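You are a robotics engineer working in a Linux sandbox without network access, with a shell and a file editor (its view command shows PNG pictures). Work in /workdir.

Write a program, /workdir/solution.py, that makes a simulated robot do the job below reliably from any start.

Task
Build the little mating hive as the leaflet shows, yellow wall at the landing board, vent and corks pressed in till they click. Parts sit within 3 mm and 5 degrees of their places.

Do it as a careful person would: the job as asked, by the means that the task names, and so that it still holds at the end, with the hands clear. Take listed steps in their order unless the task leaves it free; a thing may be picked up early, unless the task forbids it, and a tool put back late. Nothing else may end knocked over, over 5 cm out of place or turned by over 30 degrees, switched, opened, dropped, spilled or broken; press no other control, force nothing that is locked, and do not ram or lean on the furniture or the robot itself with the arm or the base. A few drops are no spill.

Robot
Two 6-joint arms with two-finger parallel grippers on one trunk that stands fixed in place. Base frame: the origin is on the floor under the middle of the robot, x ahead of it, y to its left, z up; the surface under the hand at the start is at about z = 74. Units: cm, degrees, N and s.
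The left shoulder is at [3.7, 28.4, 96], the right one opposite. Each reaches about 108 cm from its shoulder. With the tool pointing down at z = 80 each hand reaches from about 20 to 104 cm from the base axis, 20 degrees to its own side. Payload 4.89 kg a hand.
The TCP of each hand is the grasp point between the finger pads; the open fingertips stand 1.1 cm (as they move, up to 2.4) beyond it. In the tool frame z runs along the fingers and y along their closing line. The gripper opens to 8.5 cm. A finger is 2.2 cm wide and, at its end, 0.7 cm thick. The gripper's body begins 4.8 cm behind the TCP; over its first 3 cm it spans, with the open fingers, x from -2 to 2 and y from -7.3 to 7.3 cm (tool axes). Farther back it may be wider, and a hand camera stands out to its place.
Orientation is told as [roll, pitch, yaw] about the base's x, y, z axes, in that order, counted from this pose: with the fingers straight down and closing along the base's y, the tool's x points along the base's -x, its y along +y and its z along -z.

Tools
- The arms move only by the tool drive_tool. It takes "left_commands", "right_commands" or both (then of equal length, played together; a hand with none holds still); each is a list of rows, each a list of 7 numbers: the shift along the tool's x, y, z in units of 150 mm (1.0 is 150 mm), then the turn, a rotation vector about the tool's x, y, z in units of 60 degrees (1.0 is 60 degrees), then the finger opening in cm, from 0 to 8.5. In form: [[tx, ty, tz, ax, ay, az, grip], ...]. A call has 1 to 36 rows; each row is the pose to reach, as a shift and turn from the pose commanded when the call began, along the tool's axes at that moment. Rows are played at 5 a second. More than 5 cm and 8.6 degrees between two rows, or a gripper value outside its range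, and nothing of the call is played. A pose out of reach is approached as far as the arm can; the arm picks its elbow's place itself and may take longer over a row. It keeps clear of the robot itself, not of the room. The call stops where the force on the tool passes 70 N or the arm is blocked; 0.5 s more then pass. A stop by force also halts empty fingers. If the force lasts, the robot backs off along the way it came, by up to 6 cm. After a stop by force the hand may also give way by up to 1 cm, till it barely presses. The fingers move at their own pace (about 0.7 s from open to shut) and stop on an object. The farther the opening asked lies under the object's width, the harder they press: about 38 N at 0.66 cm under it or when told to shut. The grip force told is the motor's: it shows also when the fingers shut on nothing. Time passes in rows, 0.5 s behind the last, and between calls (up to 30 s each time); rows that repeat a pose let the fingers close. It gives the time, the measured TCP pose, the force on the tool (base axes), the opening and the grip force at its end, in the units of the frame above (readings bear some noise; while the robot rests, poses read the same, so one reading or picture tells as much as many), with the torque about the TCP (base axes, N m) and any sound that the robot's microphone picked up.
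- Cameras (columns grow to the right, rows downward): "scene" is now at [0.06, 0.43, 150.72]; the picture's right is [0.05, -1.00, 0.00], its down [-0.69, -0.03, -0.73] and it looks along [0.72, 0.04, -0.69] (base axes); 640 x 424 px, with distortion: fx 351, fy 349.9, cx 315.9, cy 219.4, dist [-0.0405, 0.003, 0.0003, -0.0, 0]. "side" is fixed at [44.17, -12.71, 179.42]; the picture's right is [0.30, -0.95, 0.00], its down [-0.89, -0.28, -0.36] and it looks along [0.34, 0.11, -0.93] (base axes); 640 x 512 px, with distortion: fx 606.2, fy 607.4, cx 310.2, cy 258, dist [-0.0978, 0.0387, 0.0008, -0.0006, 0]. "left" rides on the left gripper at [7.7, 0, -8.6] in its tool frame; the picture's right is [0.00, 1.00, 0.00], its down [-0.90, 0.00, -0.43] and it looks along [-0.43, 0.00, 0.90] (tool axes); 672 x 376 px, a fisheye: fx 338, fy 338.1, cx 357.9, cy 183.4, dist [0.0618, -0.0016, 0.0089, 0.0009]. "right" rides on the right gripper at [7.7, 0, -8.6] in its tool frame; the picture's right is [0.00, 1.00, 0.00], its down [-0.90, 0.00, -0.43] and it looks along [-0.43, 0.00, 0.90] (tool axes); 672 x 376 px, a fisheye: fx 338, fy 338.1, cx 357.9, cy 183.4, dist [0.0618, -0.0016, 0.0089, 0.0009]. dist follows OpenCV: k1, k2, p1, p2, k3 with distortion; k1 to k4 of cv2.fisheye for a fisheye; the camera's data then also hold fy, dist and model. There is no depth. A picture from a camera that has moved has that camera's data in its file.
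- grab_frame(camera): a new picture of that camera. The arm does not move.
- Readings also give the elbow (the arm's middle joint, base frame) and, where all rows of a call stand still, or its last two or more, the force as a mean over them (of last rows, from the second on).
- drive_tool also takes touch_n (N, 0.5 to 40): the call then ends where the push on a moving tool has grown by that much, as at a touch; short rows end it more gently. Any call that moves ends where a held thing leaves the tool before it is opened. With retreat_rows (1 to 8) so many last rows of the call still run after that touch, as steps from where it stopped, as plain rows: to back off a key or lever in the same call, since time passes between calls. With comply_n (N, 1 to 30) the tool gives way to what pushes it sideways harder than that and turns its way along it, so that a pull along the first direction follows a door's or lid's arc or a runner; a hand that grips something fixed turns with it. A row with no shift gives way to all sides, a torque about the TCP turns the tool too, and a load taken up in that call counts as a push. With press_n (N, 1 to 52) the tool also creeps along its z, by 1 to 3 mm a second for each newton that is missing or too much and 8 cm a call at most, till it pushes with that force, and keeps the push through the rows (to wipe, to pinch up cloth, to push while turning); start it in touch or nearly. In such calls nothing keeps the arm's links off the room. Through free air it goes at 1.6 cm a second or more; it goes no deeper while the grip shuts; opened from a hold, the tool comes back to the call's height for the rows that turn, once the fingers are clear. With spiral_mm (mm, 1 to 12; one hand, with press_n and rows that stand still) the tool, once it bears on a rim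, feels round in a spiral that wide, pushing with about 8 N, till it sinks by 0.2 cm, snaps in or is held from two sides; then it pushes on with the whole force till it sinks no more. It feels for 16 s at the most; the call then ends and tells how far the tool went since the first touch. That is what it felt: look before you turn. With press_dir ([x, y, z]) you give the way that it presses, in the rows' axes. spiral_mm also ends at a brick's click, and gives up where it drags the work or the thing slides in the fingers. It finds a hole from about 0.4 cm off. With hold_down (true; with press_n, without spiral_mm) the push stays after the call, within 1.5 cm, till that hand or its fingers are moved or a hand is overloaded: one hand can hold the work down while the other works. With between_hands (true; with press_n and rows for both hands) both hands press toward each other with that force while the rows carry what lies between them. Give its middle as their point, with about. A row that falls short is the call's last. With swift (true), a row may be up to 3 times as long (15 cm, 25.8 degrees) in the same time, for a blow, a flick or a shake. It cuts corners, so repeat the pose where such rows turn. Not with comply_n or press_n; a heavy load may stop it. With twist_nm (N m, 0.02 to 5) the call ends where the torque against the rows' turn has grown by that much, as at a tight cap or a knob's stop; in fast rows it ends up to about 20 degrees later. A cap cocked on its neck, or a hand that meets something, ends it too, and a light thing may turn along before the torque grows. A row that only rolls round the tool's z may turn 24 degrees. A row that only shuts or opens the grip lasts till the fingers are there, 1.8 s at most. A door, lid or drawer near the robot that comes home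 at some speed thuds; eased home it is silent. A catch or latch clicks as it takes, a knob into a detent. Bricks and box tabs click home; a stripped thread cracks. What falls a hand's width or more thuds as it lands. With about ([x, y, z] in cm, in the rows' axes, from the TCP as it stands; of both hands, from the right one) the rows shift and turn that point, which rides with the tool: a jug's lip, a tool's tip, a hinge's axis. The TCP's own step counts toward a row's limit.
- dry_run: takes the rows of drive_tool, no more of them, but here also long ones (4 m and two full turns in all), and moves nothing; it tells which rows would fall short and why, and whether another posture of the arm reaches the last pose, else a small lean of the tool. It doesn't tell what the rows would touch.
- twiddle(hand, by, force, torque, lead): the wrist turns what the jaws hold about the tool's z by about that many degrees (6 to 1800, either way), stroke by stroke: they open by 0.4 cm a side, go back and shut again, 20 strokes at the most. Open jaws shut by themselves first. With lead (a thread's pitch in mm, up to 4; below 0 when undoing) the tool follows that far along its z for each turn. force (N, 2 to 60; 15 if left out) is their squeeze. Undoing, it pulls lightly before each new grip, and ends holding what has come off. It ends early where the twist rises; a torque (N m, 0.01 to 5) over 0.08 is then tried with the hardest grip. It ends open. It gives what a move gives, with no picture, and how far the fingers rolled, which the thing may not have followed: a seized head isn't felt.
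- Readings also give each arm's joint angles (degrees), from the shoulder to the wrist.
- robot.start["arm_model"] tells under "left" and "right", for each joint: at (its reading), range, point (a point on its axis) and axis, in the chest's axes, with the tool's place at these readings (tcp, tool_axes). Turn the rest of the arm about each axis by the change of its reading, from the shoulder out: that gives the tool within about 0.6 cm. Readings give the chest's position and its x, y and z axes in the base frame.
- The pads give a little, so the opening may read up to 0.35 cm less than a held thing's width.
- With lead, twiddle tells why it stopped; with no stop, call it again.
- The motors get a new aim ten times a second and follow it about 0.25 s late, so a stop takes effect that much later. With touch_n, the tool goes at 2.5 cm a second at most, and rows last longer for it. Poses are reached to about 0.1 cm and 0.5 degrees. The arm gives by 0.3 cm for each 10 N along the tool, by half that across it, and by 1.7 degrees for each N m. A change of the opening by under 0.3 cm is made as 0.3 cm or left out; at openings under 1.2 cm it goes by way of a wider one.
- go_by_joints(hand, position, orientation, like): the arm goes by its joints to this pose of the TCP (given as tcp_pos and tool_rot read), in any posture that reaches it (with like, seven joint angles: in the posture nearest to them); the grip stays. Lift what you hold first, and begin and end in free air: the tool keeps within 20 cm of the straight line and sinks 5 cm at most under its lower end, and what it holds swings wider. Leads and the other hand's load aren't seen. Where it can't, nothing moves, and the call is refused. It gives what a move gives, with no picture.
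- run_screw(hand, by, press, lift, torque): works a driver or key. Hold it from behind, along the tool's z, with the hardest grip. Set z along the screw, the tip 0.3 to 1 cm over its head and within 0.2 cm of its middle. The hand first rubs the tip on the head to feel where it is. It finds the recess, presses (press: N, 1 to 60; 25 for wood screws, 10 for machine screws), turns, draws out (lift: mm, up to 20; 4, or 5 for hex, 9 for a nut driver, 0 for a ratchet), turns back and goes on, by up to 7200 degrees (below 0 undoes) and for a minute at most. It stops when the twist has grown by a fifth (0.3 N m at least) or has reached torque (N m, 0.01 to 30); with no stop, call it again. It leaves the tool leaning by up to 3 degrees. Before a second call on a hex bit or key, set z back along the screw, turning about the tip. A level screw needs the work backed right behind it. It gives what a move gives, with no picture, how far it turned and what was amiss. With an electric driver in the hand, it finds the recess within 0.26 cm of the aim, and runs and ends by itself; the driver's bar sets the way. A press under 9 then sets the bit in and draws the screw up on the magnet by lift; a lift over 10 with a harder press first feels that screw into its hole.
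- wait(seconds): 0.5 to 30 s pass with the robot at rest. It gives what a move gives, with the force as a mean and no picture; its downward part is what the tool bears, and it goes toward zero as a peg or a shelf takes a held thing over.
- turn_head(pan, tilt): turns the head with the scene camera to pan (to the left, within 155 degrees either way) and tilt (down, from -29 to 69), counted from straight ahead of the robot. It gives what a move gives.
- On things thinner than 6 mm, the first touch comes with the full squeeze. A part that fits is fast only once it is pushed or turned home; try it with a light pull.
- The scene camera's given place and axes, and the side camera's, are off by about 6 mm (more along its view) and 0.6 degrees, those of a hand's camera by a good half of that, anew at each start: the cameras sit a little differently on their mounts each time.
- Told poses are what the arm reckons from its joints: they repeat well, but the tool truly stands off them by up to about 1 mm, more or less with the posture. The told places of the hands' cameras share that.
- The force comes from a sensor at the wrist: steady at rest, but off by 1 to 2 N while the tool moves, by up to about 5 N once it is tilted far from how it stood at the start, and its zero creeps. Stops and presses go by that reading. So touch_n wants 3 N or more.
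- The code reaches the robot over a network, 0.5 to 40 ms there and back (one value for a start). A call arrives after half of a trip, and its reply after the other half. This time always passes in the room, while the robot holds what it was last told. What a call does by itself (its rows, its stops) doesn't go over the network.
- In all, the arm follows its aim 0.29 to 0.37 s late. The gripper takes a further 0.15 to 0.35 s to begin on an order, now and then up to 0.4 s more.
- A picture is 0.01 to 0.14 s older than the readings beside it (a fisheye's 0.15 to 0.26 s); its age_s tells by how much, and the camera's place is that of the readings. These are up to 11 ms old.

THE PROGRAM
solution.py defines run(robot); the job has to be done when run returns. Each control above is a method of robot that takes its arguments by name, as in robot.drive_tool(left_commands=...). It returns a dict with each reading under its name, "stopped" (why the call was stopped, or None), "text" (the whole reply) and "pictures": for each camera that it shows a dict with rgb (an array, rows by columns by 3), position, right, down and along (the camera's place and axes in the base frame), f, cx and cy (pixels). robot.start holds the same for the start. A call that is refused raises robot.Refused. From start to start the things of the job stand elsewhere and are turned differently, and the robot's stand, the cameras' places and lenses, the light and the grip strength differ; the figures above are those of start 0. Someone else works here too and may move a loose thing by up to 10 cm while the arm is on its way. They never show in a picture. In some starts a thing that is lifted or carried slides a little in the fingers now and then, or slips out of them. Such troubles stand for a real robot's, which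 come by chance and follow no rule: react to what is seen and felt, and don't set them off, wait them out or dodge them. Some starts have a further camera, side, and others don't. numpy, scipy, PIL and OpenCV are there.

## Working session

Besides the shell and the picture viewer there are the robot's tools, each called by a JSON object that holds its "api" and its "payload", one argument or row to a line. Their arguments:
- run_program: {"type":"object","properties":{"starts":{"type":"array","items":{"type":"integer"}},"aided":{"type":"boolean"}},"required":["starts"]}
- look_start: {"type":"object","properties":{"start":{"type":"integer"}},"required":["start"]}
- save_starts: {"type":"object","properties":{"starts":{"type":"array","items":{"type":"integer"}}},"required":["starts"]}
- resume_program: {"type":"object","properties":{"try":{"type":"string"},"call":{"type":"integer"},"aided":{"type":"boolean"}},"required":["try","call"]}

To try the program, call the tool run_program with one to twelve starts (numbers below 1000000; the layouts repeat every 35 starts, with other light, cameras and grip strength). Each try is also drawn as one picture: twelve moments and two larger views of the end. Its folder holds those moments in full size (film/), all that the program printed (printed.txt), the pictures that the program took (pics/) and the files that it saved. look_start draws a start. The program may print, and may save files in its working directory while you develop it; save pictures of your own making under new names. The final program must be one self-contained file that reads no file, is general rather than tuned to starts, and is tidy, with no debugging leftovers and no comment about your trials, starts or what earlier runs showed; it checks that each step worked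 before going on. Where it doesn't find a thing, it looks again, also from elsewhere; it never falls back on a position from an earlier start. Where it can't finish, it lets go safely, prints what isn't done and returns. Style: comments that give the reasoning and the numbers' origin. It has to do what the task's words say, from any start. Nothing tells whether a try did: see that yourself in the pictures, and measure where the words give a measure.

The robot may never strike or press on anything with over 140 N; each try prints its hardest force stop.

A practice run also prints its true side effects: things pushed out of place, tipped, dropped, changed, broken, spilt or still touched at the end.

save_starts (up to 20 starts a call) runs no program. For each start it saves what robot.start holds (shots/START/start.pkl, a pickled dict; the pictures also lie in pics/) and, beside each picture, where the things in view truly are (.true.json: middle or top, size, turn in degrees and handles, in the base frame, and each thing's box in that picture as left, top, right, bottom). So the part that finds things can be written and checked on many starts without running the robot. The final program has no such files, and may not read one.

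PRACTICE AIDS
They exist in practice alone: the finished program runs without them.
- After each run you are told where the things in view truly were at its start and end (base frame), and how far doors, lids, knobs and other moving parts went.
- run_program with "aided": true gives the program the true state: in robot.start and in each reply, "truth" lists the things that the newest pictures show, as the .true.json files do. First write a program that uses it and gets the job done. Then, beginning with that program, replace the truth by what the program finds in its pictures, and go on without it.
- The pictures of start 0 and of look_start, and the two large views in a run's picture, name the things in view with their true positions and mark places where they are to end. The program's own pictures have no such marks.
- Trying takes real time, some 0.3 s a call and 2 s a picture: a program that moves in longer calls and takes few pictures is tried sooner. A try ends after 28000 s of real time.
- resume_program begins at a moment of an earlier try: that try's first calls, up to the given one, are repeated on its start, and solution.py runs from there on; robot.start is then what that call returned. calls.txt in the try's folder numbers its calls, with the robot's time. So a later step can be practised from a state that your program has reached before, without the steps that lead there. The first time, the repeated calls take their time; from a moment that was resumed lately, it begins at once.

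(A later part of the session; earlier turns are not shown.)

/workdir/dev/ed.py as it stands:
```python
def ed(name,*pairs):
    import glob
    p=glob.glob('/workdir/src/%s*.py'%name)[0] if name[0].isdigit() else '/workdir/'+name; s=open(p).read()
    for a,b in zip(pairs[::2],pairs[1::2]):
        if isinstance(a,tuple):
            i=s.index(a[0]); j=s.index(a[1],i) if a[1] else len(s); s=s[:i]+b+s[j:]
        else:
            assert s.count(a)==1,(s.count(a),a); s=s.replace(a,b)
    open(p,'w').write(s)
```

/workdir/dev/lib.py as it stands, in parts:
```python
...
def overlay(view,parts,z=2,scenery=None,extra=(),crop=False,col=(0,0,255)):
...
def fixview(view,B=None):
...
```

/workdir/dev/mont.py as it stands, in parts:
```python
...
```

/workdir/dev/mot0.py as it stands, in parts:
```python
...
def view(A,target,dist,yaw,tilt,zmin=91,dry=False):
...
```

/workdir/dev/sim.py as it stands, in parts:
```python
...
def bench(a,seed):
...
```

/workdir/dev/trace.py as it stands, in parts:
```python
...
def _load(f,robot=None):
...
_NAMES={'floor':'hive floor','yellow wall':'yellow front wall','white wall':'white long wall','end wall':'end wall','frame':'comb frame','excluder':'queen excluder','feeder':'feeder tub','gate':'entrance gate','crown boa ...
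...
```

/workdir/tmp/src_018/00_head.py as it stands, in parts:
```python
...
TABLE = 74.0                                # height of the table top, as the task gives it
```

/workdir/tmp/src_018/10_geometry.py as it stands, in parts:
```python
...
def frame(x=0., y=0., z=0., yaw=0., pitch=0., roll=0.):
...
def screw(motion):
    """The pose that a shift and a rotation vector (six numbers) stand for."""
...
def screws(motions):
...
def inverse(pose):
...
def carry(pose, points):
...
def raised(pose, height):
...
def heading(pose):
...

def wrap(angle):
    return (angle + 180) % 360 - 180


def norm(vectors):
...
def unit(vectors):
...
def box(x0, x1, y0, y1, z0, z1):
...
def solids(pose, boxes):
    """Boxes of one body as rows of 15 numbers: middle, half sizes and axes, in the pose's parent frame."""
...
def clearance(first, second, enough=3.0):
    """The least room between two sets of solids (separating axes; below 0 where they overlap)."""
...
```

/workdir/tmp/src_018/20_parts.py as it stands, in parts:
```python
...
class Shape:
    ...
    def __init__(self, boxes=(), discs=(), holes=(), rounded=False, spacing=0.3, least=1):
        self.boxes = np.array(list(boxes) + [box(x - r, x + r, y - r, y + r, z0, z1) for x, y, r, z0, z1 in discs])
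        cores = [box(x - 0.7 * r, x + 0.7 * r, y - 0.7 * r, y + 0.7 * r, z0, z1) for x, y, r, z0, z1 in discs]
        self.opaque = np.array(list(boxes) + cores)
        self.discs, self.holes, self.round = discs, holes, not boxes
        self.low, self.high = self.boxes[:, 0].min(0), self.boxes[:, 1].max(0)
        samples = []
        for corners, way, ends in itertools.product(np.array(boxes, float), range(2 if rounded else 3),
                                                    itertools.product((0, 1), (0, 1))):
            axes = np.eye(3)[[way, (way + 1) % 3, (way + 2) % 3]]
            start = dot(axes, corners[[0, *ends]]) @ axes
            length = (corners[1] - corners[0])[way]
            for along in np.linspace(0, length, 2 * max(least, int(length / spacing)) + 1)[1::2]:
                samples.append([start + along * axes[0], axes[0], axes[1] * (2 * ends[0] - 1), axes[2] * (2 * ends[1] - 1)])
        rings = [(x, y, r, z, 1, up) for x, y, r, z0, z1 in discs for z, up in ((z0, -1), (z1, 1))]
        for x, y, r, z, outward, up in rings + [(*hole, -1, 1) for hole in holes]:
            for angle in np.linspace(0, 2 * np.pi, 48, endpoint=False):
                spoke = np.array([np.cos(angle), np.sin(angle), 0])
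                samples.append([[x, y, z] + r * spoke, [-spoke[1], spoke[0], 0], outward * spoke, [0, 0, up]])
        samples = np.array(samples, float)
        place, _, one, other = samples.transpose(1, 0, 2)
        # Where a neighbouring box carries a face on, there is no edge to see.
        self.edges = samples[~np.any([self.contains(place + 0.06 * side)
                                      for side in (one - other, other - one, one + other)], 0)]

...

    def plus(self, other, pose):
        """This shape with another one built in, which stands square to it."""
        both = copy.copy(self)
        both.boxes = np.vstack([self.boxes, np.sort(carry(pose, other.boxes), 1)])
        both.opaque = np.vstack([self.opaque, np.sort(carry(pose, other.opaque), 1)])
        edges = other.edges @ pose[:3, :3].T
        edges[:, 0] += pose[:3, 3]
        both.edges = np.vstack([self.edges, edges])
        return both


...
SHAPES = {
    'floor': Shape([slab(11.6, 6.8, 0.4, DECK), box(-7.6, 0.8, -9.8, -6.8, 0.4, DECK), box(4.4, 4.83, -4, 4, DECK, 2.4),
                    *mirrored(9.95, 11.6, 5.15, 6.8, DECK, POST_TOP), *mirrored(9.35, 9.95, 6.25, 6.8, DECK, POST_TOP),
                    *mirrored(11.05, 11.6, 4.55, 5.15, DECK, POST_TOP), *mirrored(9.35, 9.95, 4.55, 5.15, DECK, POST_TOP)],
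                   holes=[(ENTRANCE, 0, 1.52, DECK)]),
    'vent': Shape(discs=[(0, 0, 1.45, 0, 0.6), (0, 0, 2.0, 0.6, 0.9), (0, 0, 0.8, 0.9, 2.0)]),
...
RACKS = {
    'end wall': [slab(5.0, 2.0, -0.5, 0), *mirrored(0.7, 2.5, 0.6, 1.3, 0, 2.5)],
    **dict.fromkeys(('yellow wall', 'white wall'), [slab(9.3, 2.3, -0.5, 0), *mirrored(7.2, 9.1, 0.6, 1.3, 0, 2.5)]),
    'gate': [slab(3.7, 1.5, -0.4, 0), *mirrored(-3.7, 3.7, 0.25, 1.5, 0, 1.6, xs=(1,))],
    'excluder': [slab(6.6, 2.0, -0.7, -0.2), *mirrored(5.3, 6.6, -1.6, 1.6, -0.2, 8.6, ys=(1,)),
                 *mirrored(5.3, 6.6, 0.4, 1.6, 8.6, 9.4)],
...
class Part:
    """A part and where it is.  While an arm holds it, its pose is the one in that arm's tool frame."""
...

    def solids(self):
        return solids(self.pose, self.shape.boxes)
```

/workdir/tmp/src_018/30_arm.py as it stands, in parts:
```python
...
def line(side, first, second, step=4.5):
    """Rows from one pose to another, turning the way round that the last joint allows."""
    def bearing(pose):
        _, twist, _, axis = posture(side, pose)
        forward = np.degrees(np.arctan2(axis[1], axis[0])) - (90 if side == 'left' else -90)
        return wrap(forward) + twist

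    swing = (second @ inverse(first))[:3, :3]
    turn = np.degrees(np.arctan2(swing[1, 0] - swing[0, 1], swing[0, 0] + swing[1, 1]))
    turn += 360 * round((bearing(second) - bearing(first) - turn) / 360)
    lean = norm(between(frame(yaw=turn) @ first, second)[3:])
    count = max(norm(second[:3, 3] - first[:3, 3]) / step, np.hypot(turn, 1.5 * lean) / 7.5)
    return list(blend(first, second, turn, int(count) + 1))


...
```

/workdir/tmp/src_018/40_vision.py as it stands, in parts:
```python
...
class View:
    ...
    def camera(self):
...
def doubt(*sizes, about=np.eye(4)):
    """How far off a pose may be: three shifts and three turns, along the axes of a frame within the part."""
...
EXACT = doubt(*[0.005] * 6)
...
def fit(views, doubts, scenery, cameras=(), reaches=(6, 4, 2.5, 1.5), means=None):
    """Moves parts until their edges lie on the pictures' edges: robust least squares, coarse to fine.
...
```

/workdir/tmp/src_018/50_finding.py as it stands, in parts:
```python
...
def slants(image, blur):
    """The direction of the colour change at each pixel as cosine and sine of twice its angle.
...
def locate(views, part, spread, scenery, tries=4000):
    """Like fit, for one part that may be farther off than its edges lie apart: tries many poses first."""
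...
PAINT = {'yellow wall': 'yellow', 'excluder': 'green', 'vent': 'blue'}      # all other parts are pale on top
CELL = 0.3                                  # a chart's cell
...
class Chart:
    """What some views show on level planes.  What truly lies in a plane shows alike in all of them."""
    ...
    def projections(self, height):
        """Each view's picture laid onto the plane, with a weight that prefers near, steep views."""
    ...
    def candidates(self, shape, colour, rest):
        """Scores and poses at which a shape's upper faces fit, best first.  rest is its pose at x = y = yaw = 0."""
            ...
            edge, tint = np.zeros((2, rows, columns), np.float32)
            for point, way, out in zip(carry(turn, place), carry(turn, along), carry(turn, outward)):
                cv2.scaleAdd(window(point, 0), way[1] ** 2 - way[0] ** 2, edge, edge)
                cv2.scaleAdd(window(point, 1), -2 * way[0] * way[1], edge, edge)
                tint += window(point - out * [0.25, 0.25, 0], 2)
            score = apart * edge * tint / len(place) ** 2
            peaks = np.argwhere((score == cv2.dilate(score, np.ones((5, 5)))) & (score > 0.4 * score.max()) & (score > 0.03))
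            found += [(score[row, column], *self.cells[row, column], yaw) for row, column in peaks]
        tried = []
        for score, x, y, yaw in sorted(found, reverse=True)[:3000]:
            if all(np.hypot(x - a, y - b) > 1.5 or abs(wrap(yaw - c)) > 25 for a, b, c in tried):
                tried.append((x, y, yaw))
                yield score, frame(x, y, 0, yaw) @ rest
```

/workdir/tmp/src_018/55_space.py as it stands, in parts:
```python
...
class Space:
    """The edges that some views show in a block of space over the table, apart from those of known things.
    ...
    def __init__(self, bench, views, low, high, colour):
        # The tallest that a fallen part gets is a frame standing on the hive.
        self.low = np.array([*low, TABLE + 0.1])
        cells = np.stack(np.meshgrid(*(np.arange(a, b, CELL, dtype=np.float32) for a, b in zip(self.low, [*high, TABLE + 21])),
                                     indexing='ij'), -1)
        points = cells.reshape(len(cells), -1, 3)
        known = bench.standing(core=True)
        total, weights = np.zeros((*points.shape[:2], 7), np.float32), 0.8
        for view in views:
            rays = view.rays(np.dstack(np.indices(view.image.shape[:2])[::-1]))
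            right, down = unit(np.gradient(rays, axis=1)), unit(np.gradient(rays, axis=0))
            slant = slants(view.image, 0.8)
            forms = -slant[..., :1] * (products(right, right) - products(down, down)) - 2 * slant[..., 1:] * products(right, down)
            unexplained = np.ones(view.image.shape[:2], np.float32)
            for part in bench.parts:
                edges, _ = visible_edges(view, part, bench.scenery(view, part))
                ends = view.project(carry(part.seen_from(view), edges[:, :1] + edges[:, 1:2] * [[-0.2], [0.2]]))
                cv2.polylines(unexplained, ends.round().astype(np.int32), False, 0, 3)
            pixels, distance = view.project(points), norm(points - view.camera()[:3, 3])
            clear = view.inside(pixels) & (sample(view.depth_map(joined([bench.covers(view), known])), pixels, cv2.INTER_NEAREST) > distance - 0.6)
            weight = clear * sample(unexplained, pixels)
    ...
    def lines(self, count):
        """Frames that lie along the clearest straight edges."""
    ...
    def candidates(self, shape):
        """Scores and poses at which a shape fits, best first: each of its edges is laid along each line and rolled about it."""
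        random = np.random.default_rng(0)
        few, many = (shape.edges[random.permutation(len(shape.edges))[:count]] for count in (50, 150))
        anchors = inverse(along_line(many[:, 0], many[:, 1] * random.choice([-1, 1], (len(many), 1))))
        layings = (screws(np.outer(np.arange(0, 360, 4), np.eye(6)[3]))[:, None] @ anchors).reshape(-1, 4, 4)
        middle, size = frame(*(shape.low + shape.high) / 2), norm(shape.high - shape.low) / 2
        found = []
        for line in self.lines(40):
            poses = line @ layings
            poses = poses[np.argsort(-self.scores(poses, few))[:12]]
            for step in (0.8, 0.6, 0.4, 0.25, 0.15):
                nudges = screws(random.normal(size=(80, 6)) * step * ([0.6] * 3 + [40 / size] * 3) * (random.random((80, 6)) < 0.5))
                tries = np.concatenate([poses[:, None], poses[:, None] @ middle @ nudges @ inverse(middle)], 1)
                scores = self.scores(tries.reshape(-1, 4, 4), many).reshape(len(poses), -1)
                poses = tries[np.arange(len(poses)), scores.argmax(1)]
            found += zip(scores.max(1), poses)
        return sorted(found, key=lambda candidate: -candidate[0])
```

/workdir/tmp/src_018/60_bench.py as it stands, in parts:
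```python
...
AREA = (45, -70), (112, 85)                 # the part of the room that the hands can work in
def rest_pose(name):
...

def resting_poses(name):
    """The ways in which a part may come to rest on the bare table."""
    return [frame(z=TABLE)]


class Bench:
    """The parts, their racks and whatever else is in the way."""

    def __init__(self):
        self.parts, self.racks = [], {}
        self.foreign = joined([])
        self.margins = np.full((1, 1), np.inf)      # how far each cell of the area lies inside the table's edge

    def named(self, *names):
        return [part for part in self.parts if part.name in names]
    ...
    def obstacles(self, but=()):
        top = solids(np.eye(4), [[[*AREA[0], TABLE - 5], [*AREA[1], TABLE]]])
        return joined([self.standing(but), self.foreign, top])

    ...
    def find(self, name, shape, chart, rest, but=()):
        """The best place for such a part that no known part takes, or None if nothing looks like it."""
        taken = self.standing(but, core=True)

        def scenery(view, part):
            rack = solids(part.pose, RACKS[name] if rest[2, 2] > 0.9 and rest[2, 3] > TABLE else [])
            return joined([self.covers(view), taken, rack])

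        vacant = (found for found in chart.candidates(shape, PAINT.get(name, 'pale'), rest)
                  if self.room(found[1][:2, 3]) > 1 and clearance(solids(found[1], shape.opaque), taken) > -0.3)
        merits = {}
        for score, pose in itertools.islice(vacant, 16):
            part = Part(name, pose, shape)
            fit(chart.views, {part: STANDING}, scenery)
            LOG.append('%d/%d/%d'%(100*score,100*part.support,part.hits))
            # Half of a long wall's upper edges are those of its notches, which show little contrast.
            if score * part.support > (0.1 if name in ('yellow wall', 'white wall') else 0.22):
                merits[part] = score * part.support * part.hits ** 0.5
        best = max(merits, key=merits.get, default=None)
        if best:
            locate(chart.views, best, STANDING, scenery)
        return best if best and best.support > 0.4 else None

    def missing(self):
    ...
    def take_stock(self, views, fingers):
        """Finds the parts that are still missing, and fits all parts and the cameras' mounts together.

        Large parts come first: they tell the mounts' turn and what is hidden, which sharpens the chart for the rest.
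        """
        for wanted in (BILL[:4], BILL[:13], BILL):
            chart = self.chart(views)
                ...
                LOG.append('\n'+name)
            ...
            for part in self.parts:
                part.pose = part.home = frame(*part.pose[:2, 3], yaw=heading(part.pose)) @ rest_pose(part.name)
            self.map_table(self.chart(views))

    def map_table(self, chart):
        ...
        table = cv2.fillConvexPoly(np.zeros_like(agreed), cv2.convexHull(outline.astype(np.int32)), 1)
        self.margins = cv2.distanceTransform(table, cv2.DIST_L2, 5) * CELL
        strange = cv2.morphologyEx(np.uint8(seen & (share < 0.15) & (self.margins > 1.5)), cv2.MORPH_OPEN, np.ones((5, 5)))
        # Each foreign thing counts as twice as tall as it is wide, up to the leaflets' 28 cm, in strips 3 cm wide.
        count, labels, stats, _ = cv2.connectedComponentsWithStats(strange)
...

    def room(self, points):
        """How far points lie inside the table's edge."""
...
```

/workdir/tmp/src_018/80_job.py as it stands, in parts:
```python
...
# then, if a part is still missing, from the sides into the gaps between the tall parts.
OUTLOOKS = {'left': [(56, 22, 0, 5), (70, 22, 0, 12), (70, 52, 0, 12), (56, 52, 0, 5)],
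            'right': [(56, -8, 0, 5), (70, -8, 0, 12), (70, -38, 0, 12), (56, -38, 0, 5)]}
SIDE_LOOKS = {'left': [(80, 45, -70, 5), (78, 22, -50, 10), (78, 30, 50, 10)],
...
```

```bash
cd /workdir && cat > tmp/a.py <<'EOF'
from lib import *
import lib
ims=[]
for run,n in (('018_start27','views156'),('017_start24','views382'),('018_start29','views167')):
    B,views=lib._load(f'runs/{run}/{n}.pkl')[:2]; views=[fixview(v) for v in views]
    C=Chart(views,(48,-30),(75,15),lambda v:v.hands)
    for v,im,w in list(C.projections(TABLE))[:3]:
        im=cv2.resize(np.uint8(im.clip(0,255))[:,:,::-1].transpose(1,0,2)[::-1,::-1],None,fx=3,fy=3,interpolation=cv2.INTER_CUBIC)
        for x in (55,57,59): r=int(len(im)-((x-48)/CELL+.5)*3); im[r,::6]=(0,0,255)
        ims.append(im)
cv2.imwrite('tmp/g1.png',np.vstack([np.hstack(ims[i:i+3]) for i in (0,3,6)]))
EOF
./py tmp/a.py
```

```text
(no output)
```

View /workdir/tmp/g1.png

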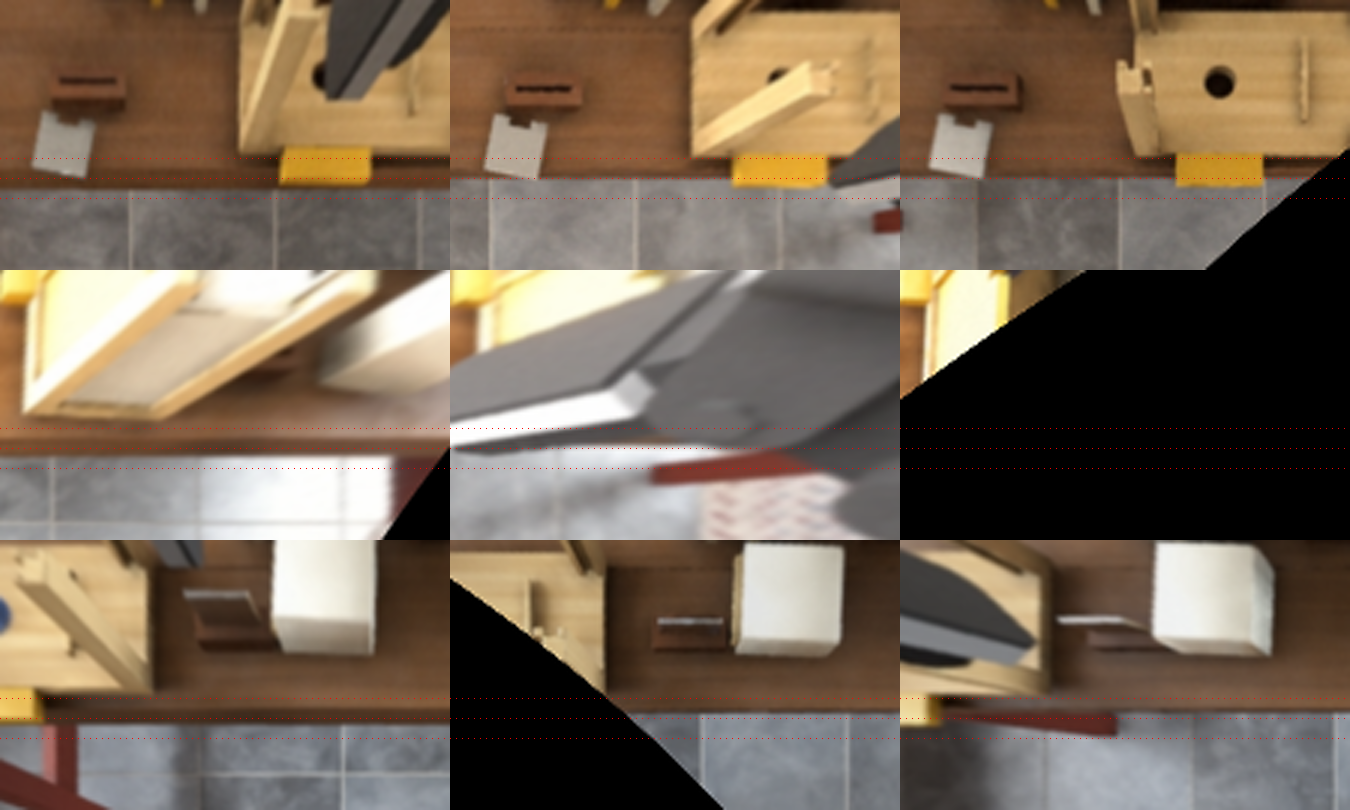

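```bash
cd /workdir && cat > tmp/e.py <<'EOF'
from ed import ed
ed('10',
'''def wrap(angle):''','''def turn_between(first, second):
    """By how much one pose is turned from another about the vertical."""
    swing = second @ inverse(first)
    return np.degrees(np.arctan2(swing[1, 0] - swing[0, 1], swing[0, 0] + swing[1, 1]))


def slid(pose, goal):
    """A pose that is slid and turned on its support, to come as near to a goal as it can."""
    pose = frame(yaw=turn_between(pose, goal)) @ pose
    pose[:2, 3] = goal[:2, 3]
    return pose


def wrap(angle):''')
ed('30',
'''    swing = (second @ inverse(first))[:3, :3]
    turn = np.degrees(np.arctan2(swing[1, 0] - swing[0, 1], swing[0, 0] + swing[1, 1]))
''','''    turn = turn_between(first, second)
''')
ed('20',
'''        self.low, self.high = self.boxes[:, 0].min(0), self.boxes[:, 1].max(0)
''','''        self.low, self.high = self.boxes[:, 0].min(0), self.boxes[:, 1].max(0)
        self.middle, self.radius = (self.low + self.high) / 2, norm(self.high - self.low) / 2
''',
'''    def plus(self, other, pose):''','''    def on_table(self, pose):
        """The pose at the height at which the shape touches the table."""
        return raised(pose, TABLE - carry(pose, self.edges[:, 0])[:, 2].min())

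    def look_alikes(self):
        """The quarter and half turns about its middle that leave the shape's outline much the same."""
        size, middle = self.high - self.low, frame(*self.middle)
        turns = screws(np.hstack([np.zeros((24, 3)), Rotation.create_group('O').as_rotvec(degrees=True)]))
        return [middle @ turn @ inverse(middle) for turn in turns if abs(abs(turn[:3, :3]) @ size - size).max() < 0.7]

    def plus(self, other, pose):''',
'''    def solids(self):
        return solids(self.pose, self.shape.boxes)''','''    def solids(self):
        return solids(self.pose, self.shape.boxes)

    def middle(self):
        return carry(self.pose, self.shape.middle)

    def fallen(self):
        return not self.arm and self.pose[2, 2] < 0.999

    def merit(self):
        """Ranks guesses at a pose: a high share of edges found counts for more, the more edges there were to find."""
        return self.support * self.hits ** 0.5''')
ed('55',
'''        known = bench.standing(core=True)
''','''        known, middle = bench.standing(core=True), [*(low + high) / 2, TABLE]
''',
'''            slant = slants(view.image, 0.8)
''','''            # The blur keeps an edge from falling between the cells.
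            slant = slants(view.image, max(0.8, 0.35 * CELL * view.picture['f'] / norm(middle - view.camera()[:3, 3])))
''',
('''        middle, size = frame(''','''            poses = line @'''),'''        middle, found = frame(*shape.middle), []
        for line in self.lines(40):
''',
'[40 / size]','[40 / shape.radius]',
'''        return sorted(found, key=lambda candidate: -candidate[0])''','''        tried = []
        for _, pose in sorted(found, key=lambda candidate: -candidate[0]):
            # Poses count as the same if they agree in the middle and in the way that the thinnest side faces.
            place, facing = carry(pose, shape.middle), pose[:3, (shape.high - shape.low).argmin()]
            if all(norm(place - other) > 1 or abs(facing @ way) < 0.95 for other, way in tried):
                tried.append((place, facing))
                yield pose''',
'"""Scores and poses at which a shape fits, best first: each','"""Poses at which a shape fits, best first: each')
ed('60',
('def resting_poses','class Bench'),'''def rested(shape, pose):
    """A fitted pose, laid square and onto the table where it is within the measure's error of that."""
    up = pose[:3, abs(pose[2, :3]).argmax()]
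    if abs(up[2]) > np.cos(np.radians(8 if shape.round else 3)):
        middle, axis = frame(*carry(pose, shape.middle)), np.cross(up * np.sign(up[2]), [0, 0, 1])
        pose = middle @ screw([0, 0, 0, *unit(axis) * np.degrees(np.arcsin(norm(axis)))]) @ inverse(middle) @ pose
    lying = shape.on_table(pose)
    return lying if pose[2, 3] - lying[2, 3] < 0.3 else pose


''',
'''        self.margins = np.full((1, 1), np.inf)      # how far each cell of the area lies inside the table's edge
''','''        self.margins = np.full((1, 1), np.inf)      # how far each cell of the area lies inside the table's edge
        self.front = AREA[0][0]                     # x of the table's edge toward the robot
''',
'''        top = solids(np.eye(4), [[[*AREA[0], TABLE - 5], [*AREA[1], TABLE]]])''',
'''        top = solids(np.eye(4), [box(self.front - 0.3, 150, -150, 150, TABLE - 10, TABLE)])''',
'''                merits[part] = score * part.support * part.hits ** 0.5''','''                merits[part] = score * part.merit()''',
'''        return best if best and best.support > 0.4 else None
''','''            best.pose = slid(rest, best.pose)
        return best if best and best.support > 0.4 else None

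    def follow(self, views, part, spread=None):
        """Fits a part that rests near where it was last seen: it may have slid and turned on its support."""
        before, spins = part.pose, part.shape.round and abs(part.pose[2, 2]) > 0.999
        if spread is None:
            spread = doubt(0.6, 0.6, 0.06, 0.1, 0.1, 0.1 if spins else 3, about=inverse(before) @ frame(*part.middle()))
        locate(views, part, spread, self.scenery)
        part.pose = slid(before, part.pose)

    def fallen_guesses(self, name, views, area):
        """Guesses at a part that may lie any way up, on the table or on other things."""
        shape, others, guesses = SHAPES[name], self.obstacles(), []

        def guess(pose):
            there = Part(name, pose)
            fit(views, {there: doubt(0.5, 0.5, 0.5, 4, 4, 4, about=frame(*shape.middle))}, self.scenery)
            return there

        def possible(pose, slack):
            return -slack < clearance(solids(pose, shape.opaque), others) < slack and self.room(carry(pose, shape.middle)) > 0

        poses = Space(self, views, *area, PAINT.get(name, 'pale')).candidates(shape)
        rough = sorted(map(guess, itertools.islice((pose for pose in poses if possible(pose, 1.2)), 8)), key=Part.merit)
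        for there, turn in itertools.product(rough[-3:], shape.look_alikes()[::4 if shape.round else 1]):
            there = guess(there.pose @ turn)
            there.pose = rested(shape, there.pose)
            if possible(there.pose, 0.7):
                fit(views, {there: EXACT}, self.scenery, reaches=(2.5, 1.5))
                guesses.append(there)
        return guesses

    def guesses(self, part, views, area, places):
        """Where a lost part may be, the likeliest first: at one of some places, upright within an area, or fallen there."""
        chart, standing = self.chart(views, area), [Part(part.name, place, part.shape) for place in places]
        for there, place in zip(standing, places):
            fit(views, {there: doubt(0.2, 0.1, 0.03, 0.3, 0.3, 0.5)}, self.scenery, reaches=(4, 2.5, 1.5))
            there.pose = slid(place, there.pose)
        for rest in [frame(z=TABLE)] + [rest_pose(part.name)] * (part.name in RACKS):
            standing += filter(None, [self.find(part.name, part.shape, chart, rest)])
        fallen = [] if part.name == 'floor' else self.fallen_guesses(part.name, views, area)
        # A pose that is free to tilt finds a few more edges anywhere.
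        return sorted(standing + fallen, key=lambda there: -there.merit() * (1.05 if there in standing else 1))
''',
'''        self.margins = cv2.distanceTransform(table, cv2.DIST_L2, 5) * CELL
''','''        self.margins = cv2.distanceTransform(table, cv2.DIST_L2, 5) * CELL
        self.front = AREA[0][0] + CELL * np.median(table[table.any(1)].argmax(1))
''',
'''part.pose = part.home = frame(*part.pose[:2, 3], yaw=heading(part.pose)) @ rest_pose(part.name)''','''part.pose = part.home = slid(rest_pose(part.name), part.pose)''')
ed('80','(56, 22, 0, 5)','(56, 22, 0, 0)','(56, 52, 0, 5)','(56, 52, 0, 0)','(56, -8, 0, 5)','(56, -8, 0, 0)','(56, -38, 0, 5)','(56, -38, 0, 0)')
EOF
./py tmp/e.py
cat > dev/evalfind.py <<'EOF'
"""Runs Bench.guesses on saved search views: evalfind.py run:NNN ..."""
from lib import *
import lib,re
def renew(B,part=None):
    for p in [*B.bench.parts,*([part] if part else [])]:
        if p.name!='floor': p.shape=SHAPES[p.name]
        else: p.shape.middle,p.shape.radius=SHAPES['floor'].middle,SHAPES['floor'].radius
    if not hasattr(B.bench,'front'): B.bench.front=AREA[0][0]+CELL*np.median((B.bench.margins>0)[(B.bench.margins>0).any(1)].argmax(1))-.6; B.bench.racks={p:solids(p.home,RACKS[p.name]) for p in B.bench.racks}
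def load(spec):
    run,n=spec.split(':')[:2]; D=lib._load(f'runs/{run}/views{int(n):03d}.pkl'); B,views,part=D[:3]
    views=[fixview(v) for v in views]; renew(B,part)
    return B,views,part,(D[3] if len(D)>3 else None)
def tilt(T): return np.degrees(np.arccos(np.clip(T[2,2],-1,1)))
if __name__=='__main__':
  ims=[]
  for spec in sys.argv[1:]:
    B,views,part,th=load(spec); t=time.time(); c=part.pose[:2,3]
    G=B.bench.guesses(part,views,(c-22,c+22),[part.home])
    print(spec,part.name,len(views),'t %.0f'%(time.time()-t),[(x['centre'],x['tilt']) for x in th or [] if x['name']==lib._NAMES[part.name]])
    for p in G[:4]: print('    sup %.2f hits %3d merit %.1f'%(p.support,p.hits,p.merit()),p.middle(),'tilt %.0f'%tilt(p.pose))
    ims.append(np.hstack([cv2.resize(overlay(v,G[:1],z=3,scenery=B.bench.scenery,crop=True),(300,240)) for v in (views*4)[:4]]))
  cv2.imwrite('tmp/g1.png',np.vstack(ims))
EOF
(./py dev/evalfind.py 018_start26:83 018_start27:82 018_start28:81 018_start26:311 018_start27:300 018_start27:284 018_start29:271 > tmp/o1.txt; cp tmp/g1.png tmp/g2.png) & ./py dev/evalfind.py 018_start26:115 018_start26:276 018_start27:156 018_start28:215 018_start29:101 018_start29:133 018_start29:151 018_start29:167 018_start27:105 018_start27:111 2>&1 | tail -50; wait; cat tmp/o1.txt
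```

```text
018_start26:115 end wall 4 t 12 [([79.2, -14.9, 79.3], 0), ([82.1, -18.8, 79.1], 90)]
    sup 0.71 hits 303 merit 12.3 [ 79.14 -14.93  79.3 ] tilt 0
    sup 0.64 hits 298 merit 11.1 [ 79.13 -14.96  79.45] tilt 0
    sup 0.64 hits 298 merit 11.1 [ 79.13 -14.96  79.45] tilt 0
    sup 0.64 hits 297 merit 11.0 [ 79.13 -14.96  79.45] tilt 180
018_start26:276 frame 4 t 12 [([87.0, -21.8, 80.0], 0), ([87.3, -25.5, 80.0], 0), ([87.0, -29.1, 80.0], 0), ([87.1, -33.0, 84.4], 36)]
    sup 0.60 hits 328 merit 10.8 [ 86.95 -33.03  84.69] tilt 37
    sup 0.60 hits 328 merit 10.8 [ 86.95 -33.03  84.69] tilt 37
    sup 0.53 hits 356 merit 9.9 [ 87.12 -25.54  80.  ] tilt 0
    sup 0.54 hits 343 merit 10.0 [ 87.09 -33.02  84.91] tilt 144
018_start27:156 gate 4 t 11 [([60.2, 8.5, 74.2], 90)]
    sup 0.68 hits 540 merit 15.9 [60.08  8.42 74.53] tilt 87
    sup 0.68 hits 540 merit 15.9 [60.05  8.42 74.51] tilt 87
    sup 0.68 hits 539 merit 15.9 [60.05  8.42 74.51] tilt 87
    sup 0.68 hits 539 merit 15.8 [60.08  8.42 74.52] tilt 87
018_start28:215 excluder 4 t 10 [([70.0, -22.3, 75.9], 90)]
    sup 0.75 hits 346 merit 13.9 [ 70.05 -22.38  75.86] tilt 90
    sup 0.75 hits 346 merit 13.9 [ 70.05 -22.38  75.86] tilt 90
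    sup 0.63 hits 283 merit 10.5 [ 70.02 -22.38  75.83] tilt 90
    sup 0.63 hits 283 merit 10.5 [ 70.02 -22.38  75.83] tilt 90
018_start29:101 end wall 4 t 12 [([79.9, -20.0, 79.3], 0), ([89.2, -22.9, 80.9], 44)]
    sup 0.75 hits 307 merit 13.1 [ 79.9  -19.99  79.3 ] tilt 0
    sup 0.72 hits 314 merit 12.7 [ 79.88 -19.98  79.43] tilt 180
    sup 0.72 hits 314 merit 12.7 [ 79.88 -19.98  79.43] tilt 0
    sup 0.72 hits 314 merit 12.7 [ 79.88 -19.98  79.43] tilt 0
018_start29:133 yellow wall 4 t 12 [([83.1, -12.7, 80.9], 28)]
    sup 0.38 hits 479 merit 8.4 [ 83.07 -13.34  81.71] tilt 153
    sup 0.38 hits 372 merit 7.3 [ 82.68 -13.08  81.7 ] tilt 22
    sup 0.27 hits 264 merit 4.5 [ 82.56 -13.16  81.37] tilt 157
    sup 0.17 hits 136 merit 2.0 [ 84.14 -11.84  80.94] tilt 162
018_start29:151 gate 4 t 9 [([65.0, -9.0, 77.2], 7)]
    sup 0.46 hits 194 merit 6.4 [64.76 -9.06 77.2 ] tilt 0
    sup 0.22 hits 138 merit 2.6 [ 86.44 -22.97  83.19] tilt 103
    sup 0.22 hits 137 merit 2.5 [ 86.45 -22.97  83.18] tilt 103
018_start29:167 feeder 4 t 9 [([67.6, -17.8, 76.4], 90)]
    sup 0.60 hits 313 merit 10.6 [ 67.57 -17.89  76.4 ] tilt 90
    sup 0.60 hits 313 merit 10.6 [ 67.57 -17.89  76.4 ] tilt 90
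    sup 0.60 hits 314 merit 10.6 [ 67.62 -17.91  76.4 ] tilt 90
    sup 0.60 hits 314 merit 10.6 [ 67.62 -17.91  76.4 ] tilt 90
Traceback (most recent call last):
  File "/workdir/dev/evalfind.py", line 17, in <module>
    B,views,part,th=load(spec); t=time.time(); c=part.pose[:2,3]
                    ~~~~^^^^^^
  File "/workdir/dev/evalfind.py", line 10, in load
    run,n=spec.split(':')[:2]; D=lib._load(f'runs/{run}/views{int(n):03d}.pkl'); B,views,part=D[:3]
                                 ~~~~~~~~~^^^^^^^^^^^^^^^^^^^^^^^^^^^^^^^^^^^^^
  File "<string>", line 22, in _load
FileNotFoundError: [Errno 2] No such file or directory: 'runs/018_start27/views105.pkl'
018_start26:83 vent 4 t 9 [([70.0, -9.5, 75.0], 180)]
    sup 0.58 hits 223 merit 8.6 [70.   -9.56 75.  ] tilt 180
    sup 0.55 hits 214 merit 8.1 [69.98 -9.58 75.  ] tilt 180
    sup 0.54 hits 211 merit 7.9 [69.96 -9.6  75.  ] tilt 180
    sup 0.38 hits 171 merit 5.0 [70.02 -9.54 75.63] tilt 10
018_start27:82 vent 4 t 9 [([63.0, 21.5, 75.0], 180)]
    sup 0.62 hits 244 merit 9.7 [62.89 21.41 75.  ] tilt 180
    sup 0.59 hits 234 merit 9.1 [62.87 21.38 75.  ] tilt 180
    sup 0.59 hits 236 merit 9.1 [62.87 21.38 75.  ] tilt 180
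    sup 0.40 hits 177 merit 5.4 [62.91 21.37 75.59] tilt 0
018_start28:81 vent 4 t 9 [([66.8, 26.4, 75.0], 180)]
    sup 0.55 hits 220 merit 8.2 [66.79 26.44 75.  ] tilt 180
    sup 0.55 hits 220 merit 8.2 [66.8  26.43 75.  ] tilt 180
    sup 0.55 hits 217 merit 8.1 [66.79 26.43 75.  ] tilt 180
    sup 0.42 hits 184 merit 5.7 [66.86 26.44 75.  ] tilt 0
018_start26:311 cork 4 t 8 [([69.1, 18.9, 75.5], 93)]
    sup 0.39 hits 137 merit 4.5 [69.23 18.99 75.48] tilt 158
    sup 0.39 hits 111 merit 4.1 [69.15 19.41 75.94] tilt 37
    sup 0.31 hits  68 merit 2.6 [84.49 34.28 75.52] tilt 52
    sup 0.26 hits  48 merit 1.8 [84.03 32.67 75.51] tilt 55
018_start27:300 cork 4 t 8 [([59.5, 37.3, 75.0], 180)]
    sup 0.53 hits 158 merit 6.7 [59.18 37.35 75.  ] tilt 0
    sup 0.41 hits 101 merit 4.1 [83.11 44.44 76.07] tilt 142
    sup 0.31 hits  65 merit 2.5 [82.36 38.89 75.52] tilt 52
    sup 0.29 hits  62 merit 2.2 [82.45 42.6  75.52] tilt 51
018_start27:284 cork 4 t 9 [([63.2, 45.4, 75.0], 0)]
    sup 0.36 hits  92 merit 3.4 [83.38 44.45 75.72] tilt 142
    sup 0.30 hits  96 merit 2.9 [84.82 42.13 75.83] tilt 20
    sup 0.30 hits  58 merit 2.3 [83.81 44.34 75.51] tilt 55
    sup 0.26 hits  63 merit 2.1 [84.42 43.87 76.32] tilt 137
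018_start29:271 cork 2 t 7 [([92.9, 5.5, 75.0], 0)]
    sup 0.63 hits 104 merit 6.4 [92.95  5.43 75.  ] tilt 0
    sup 0.49 hits  58 merit 3.7 [101.53   9.37  77.29] tilt 124
    sup 0.47 hits  56 merit 3.6 [100.72  28.81  77.54] tilt 128
    sup 0.48 hits  53 merit 3.5 [113.16   3.28  76.92] tilt 43
```

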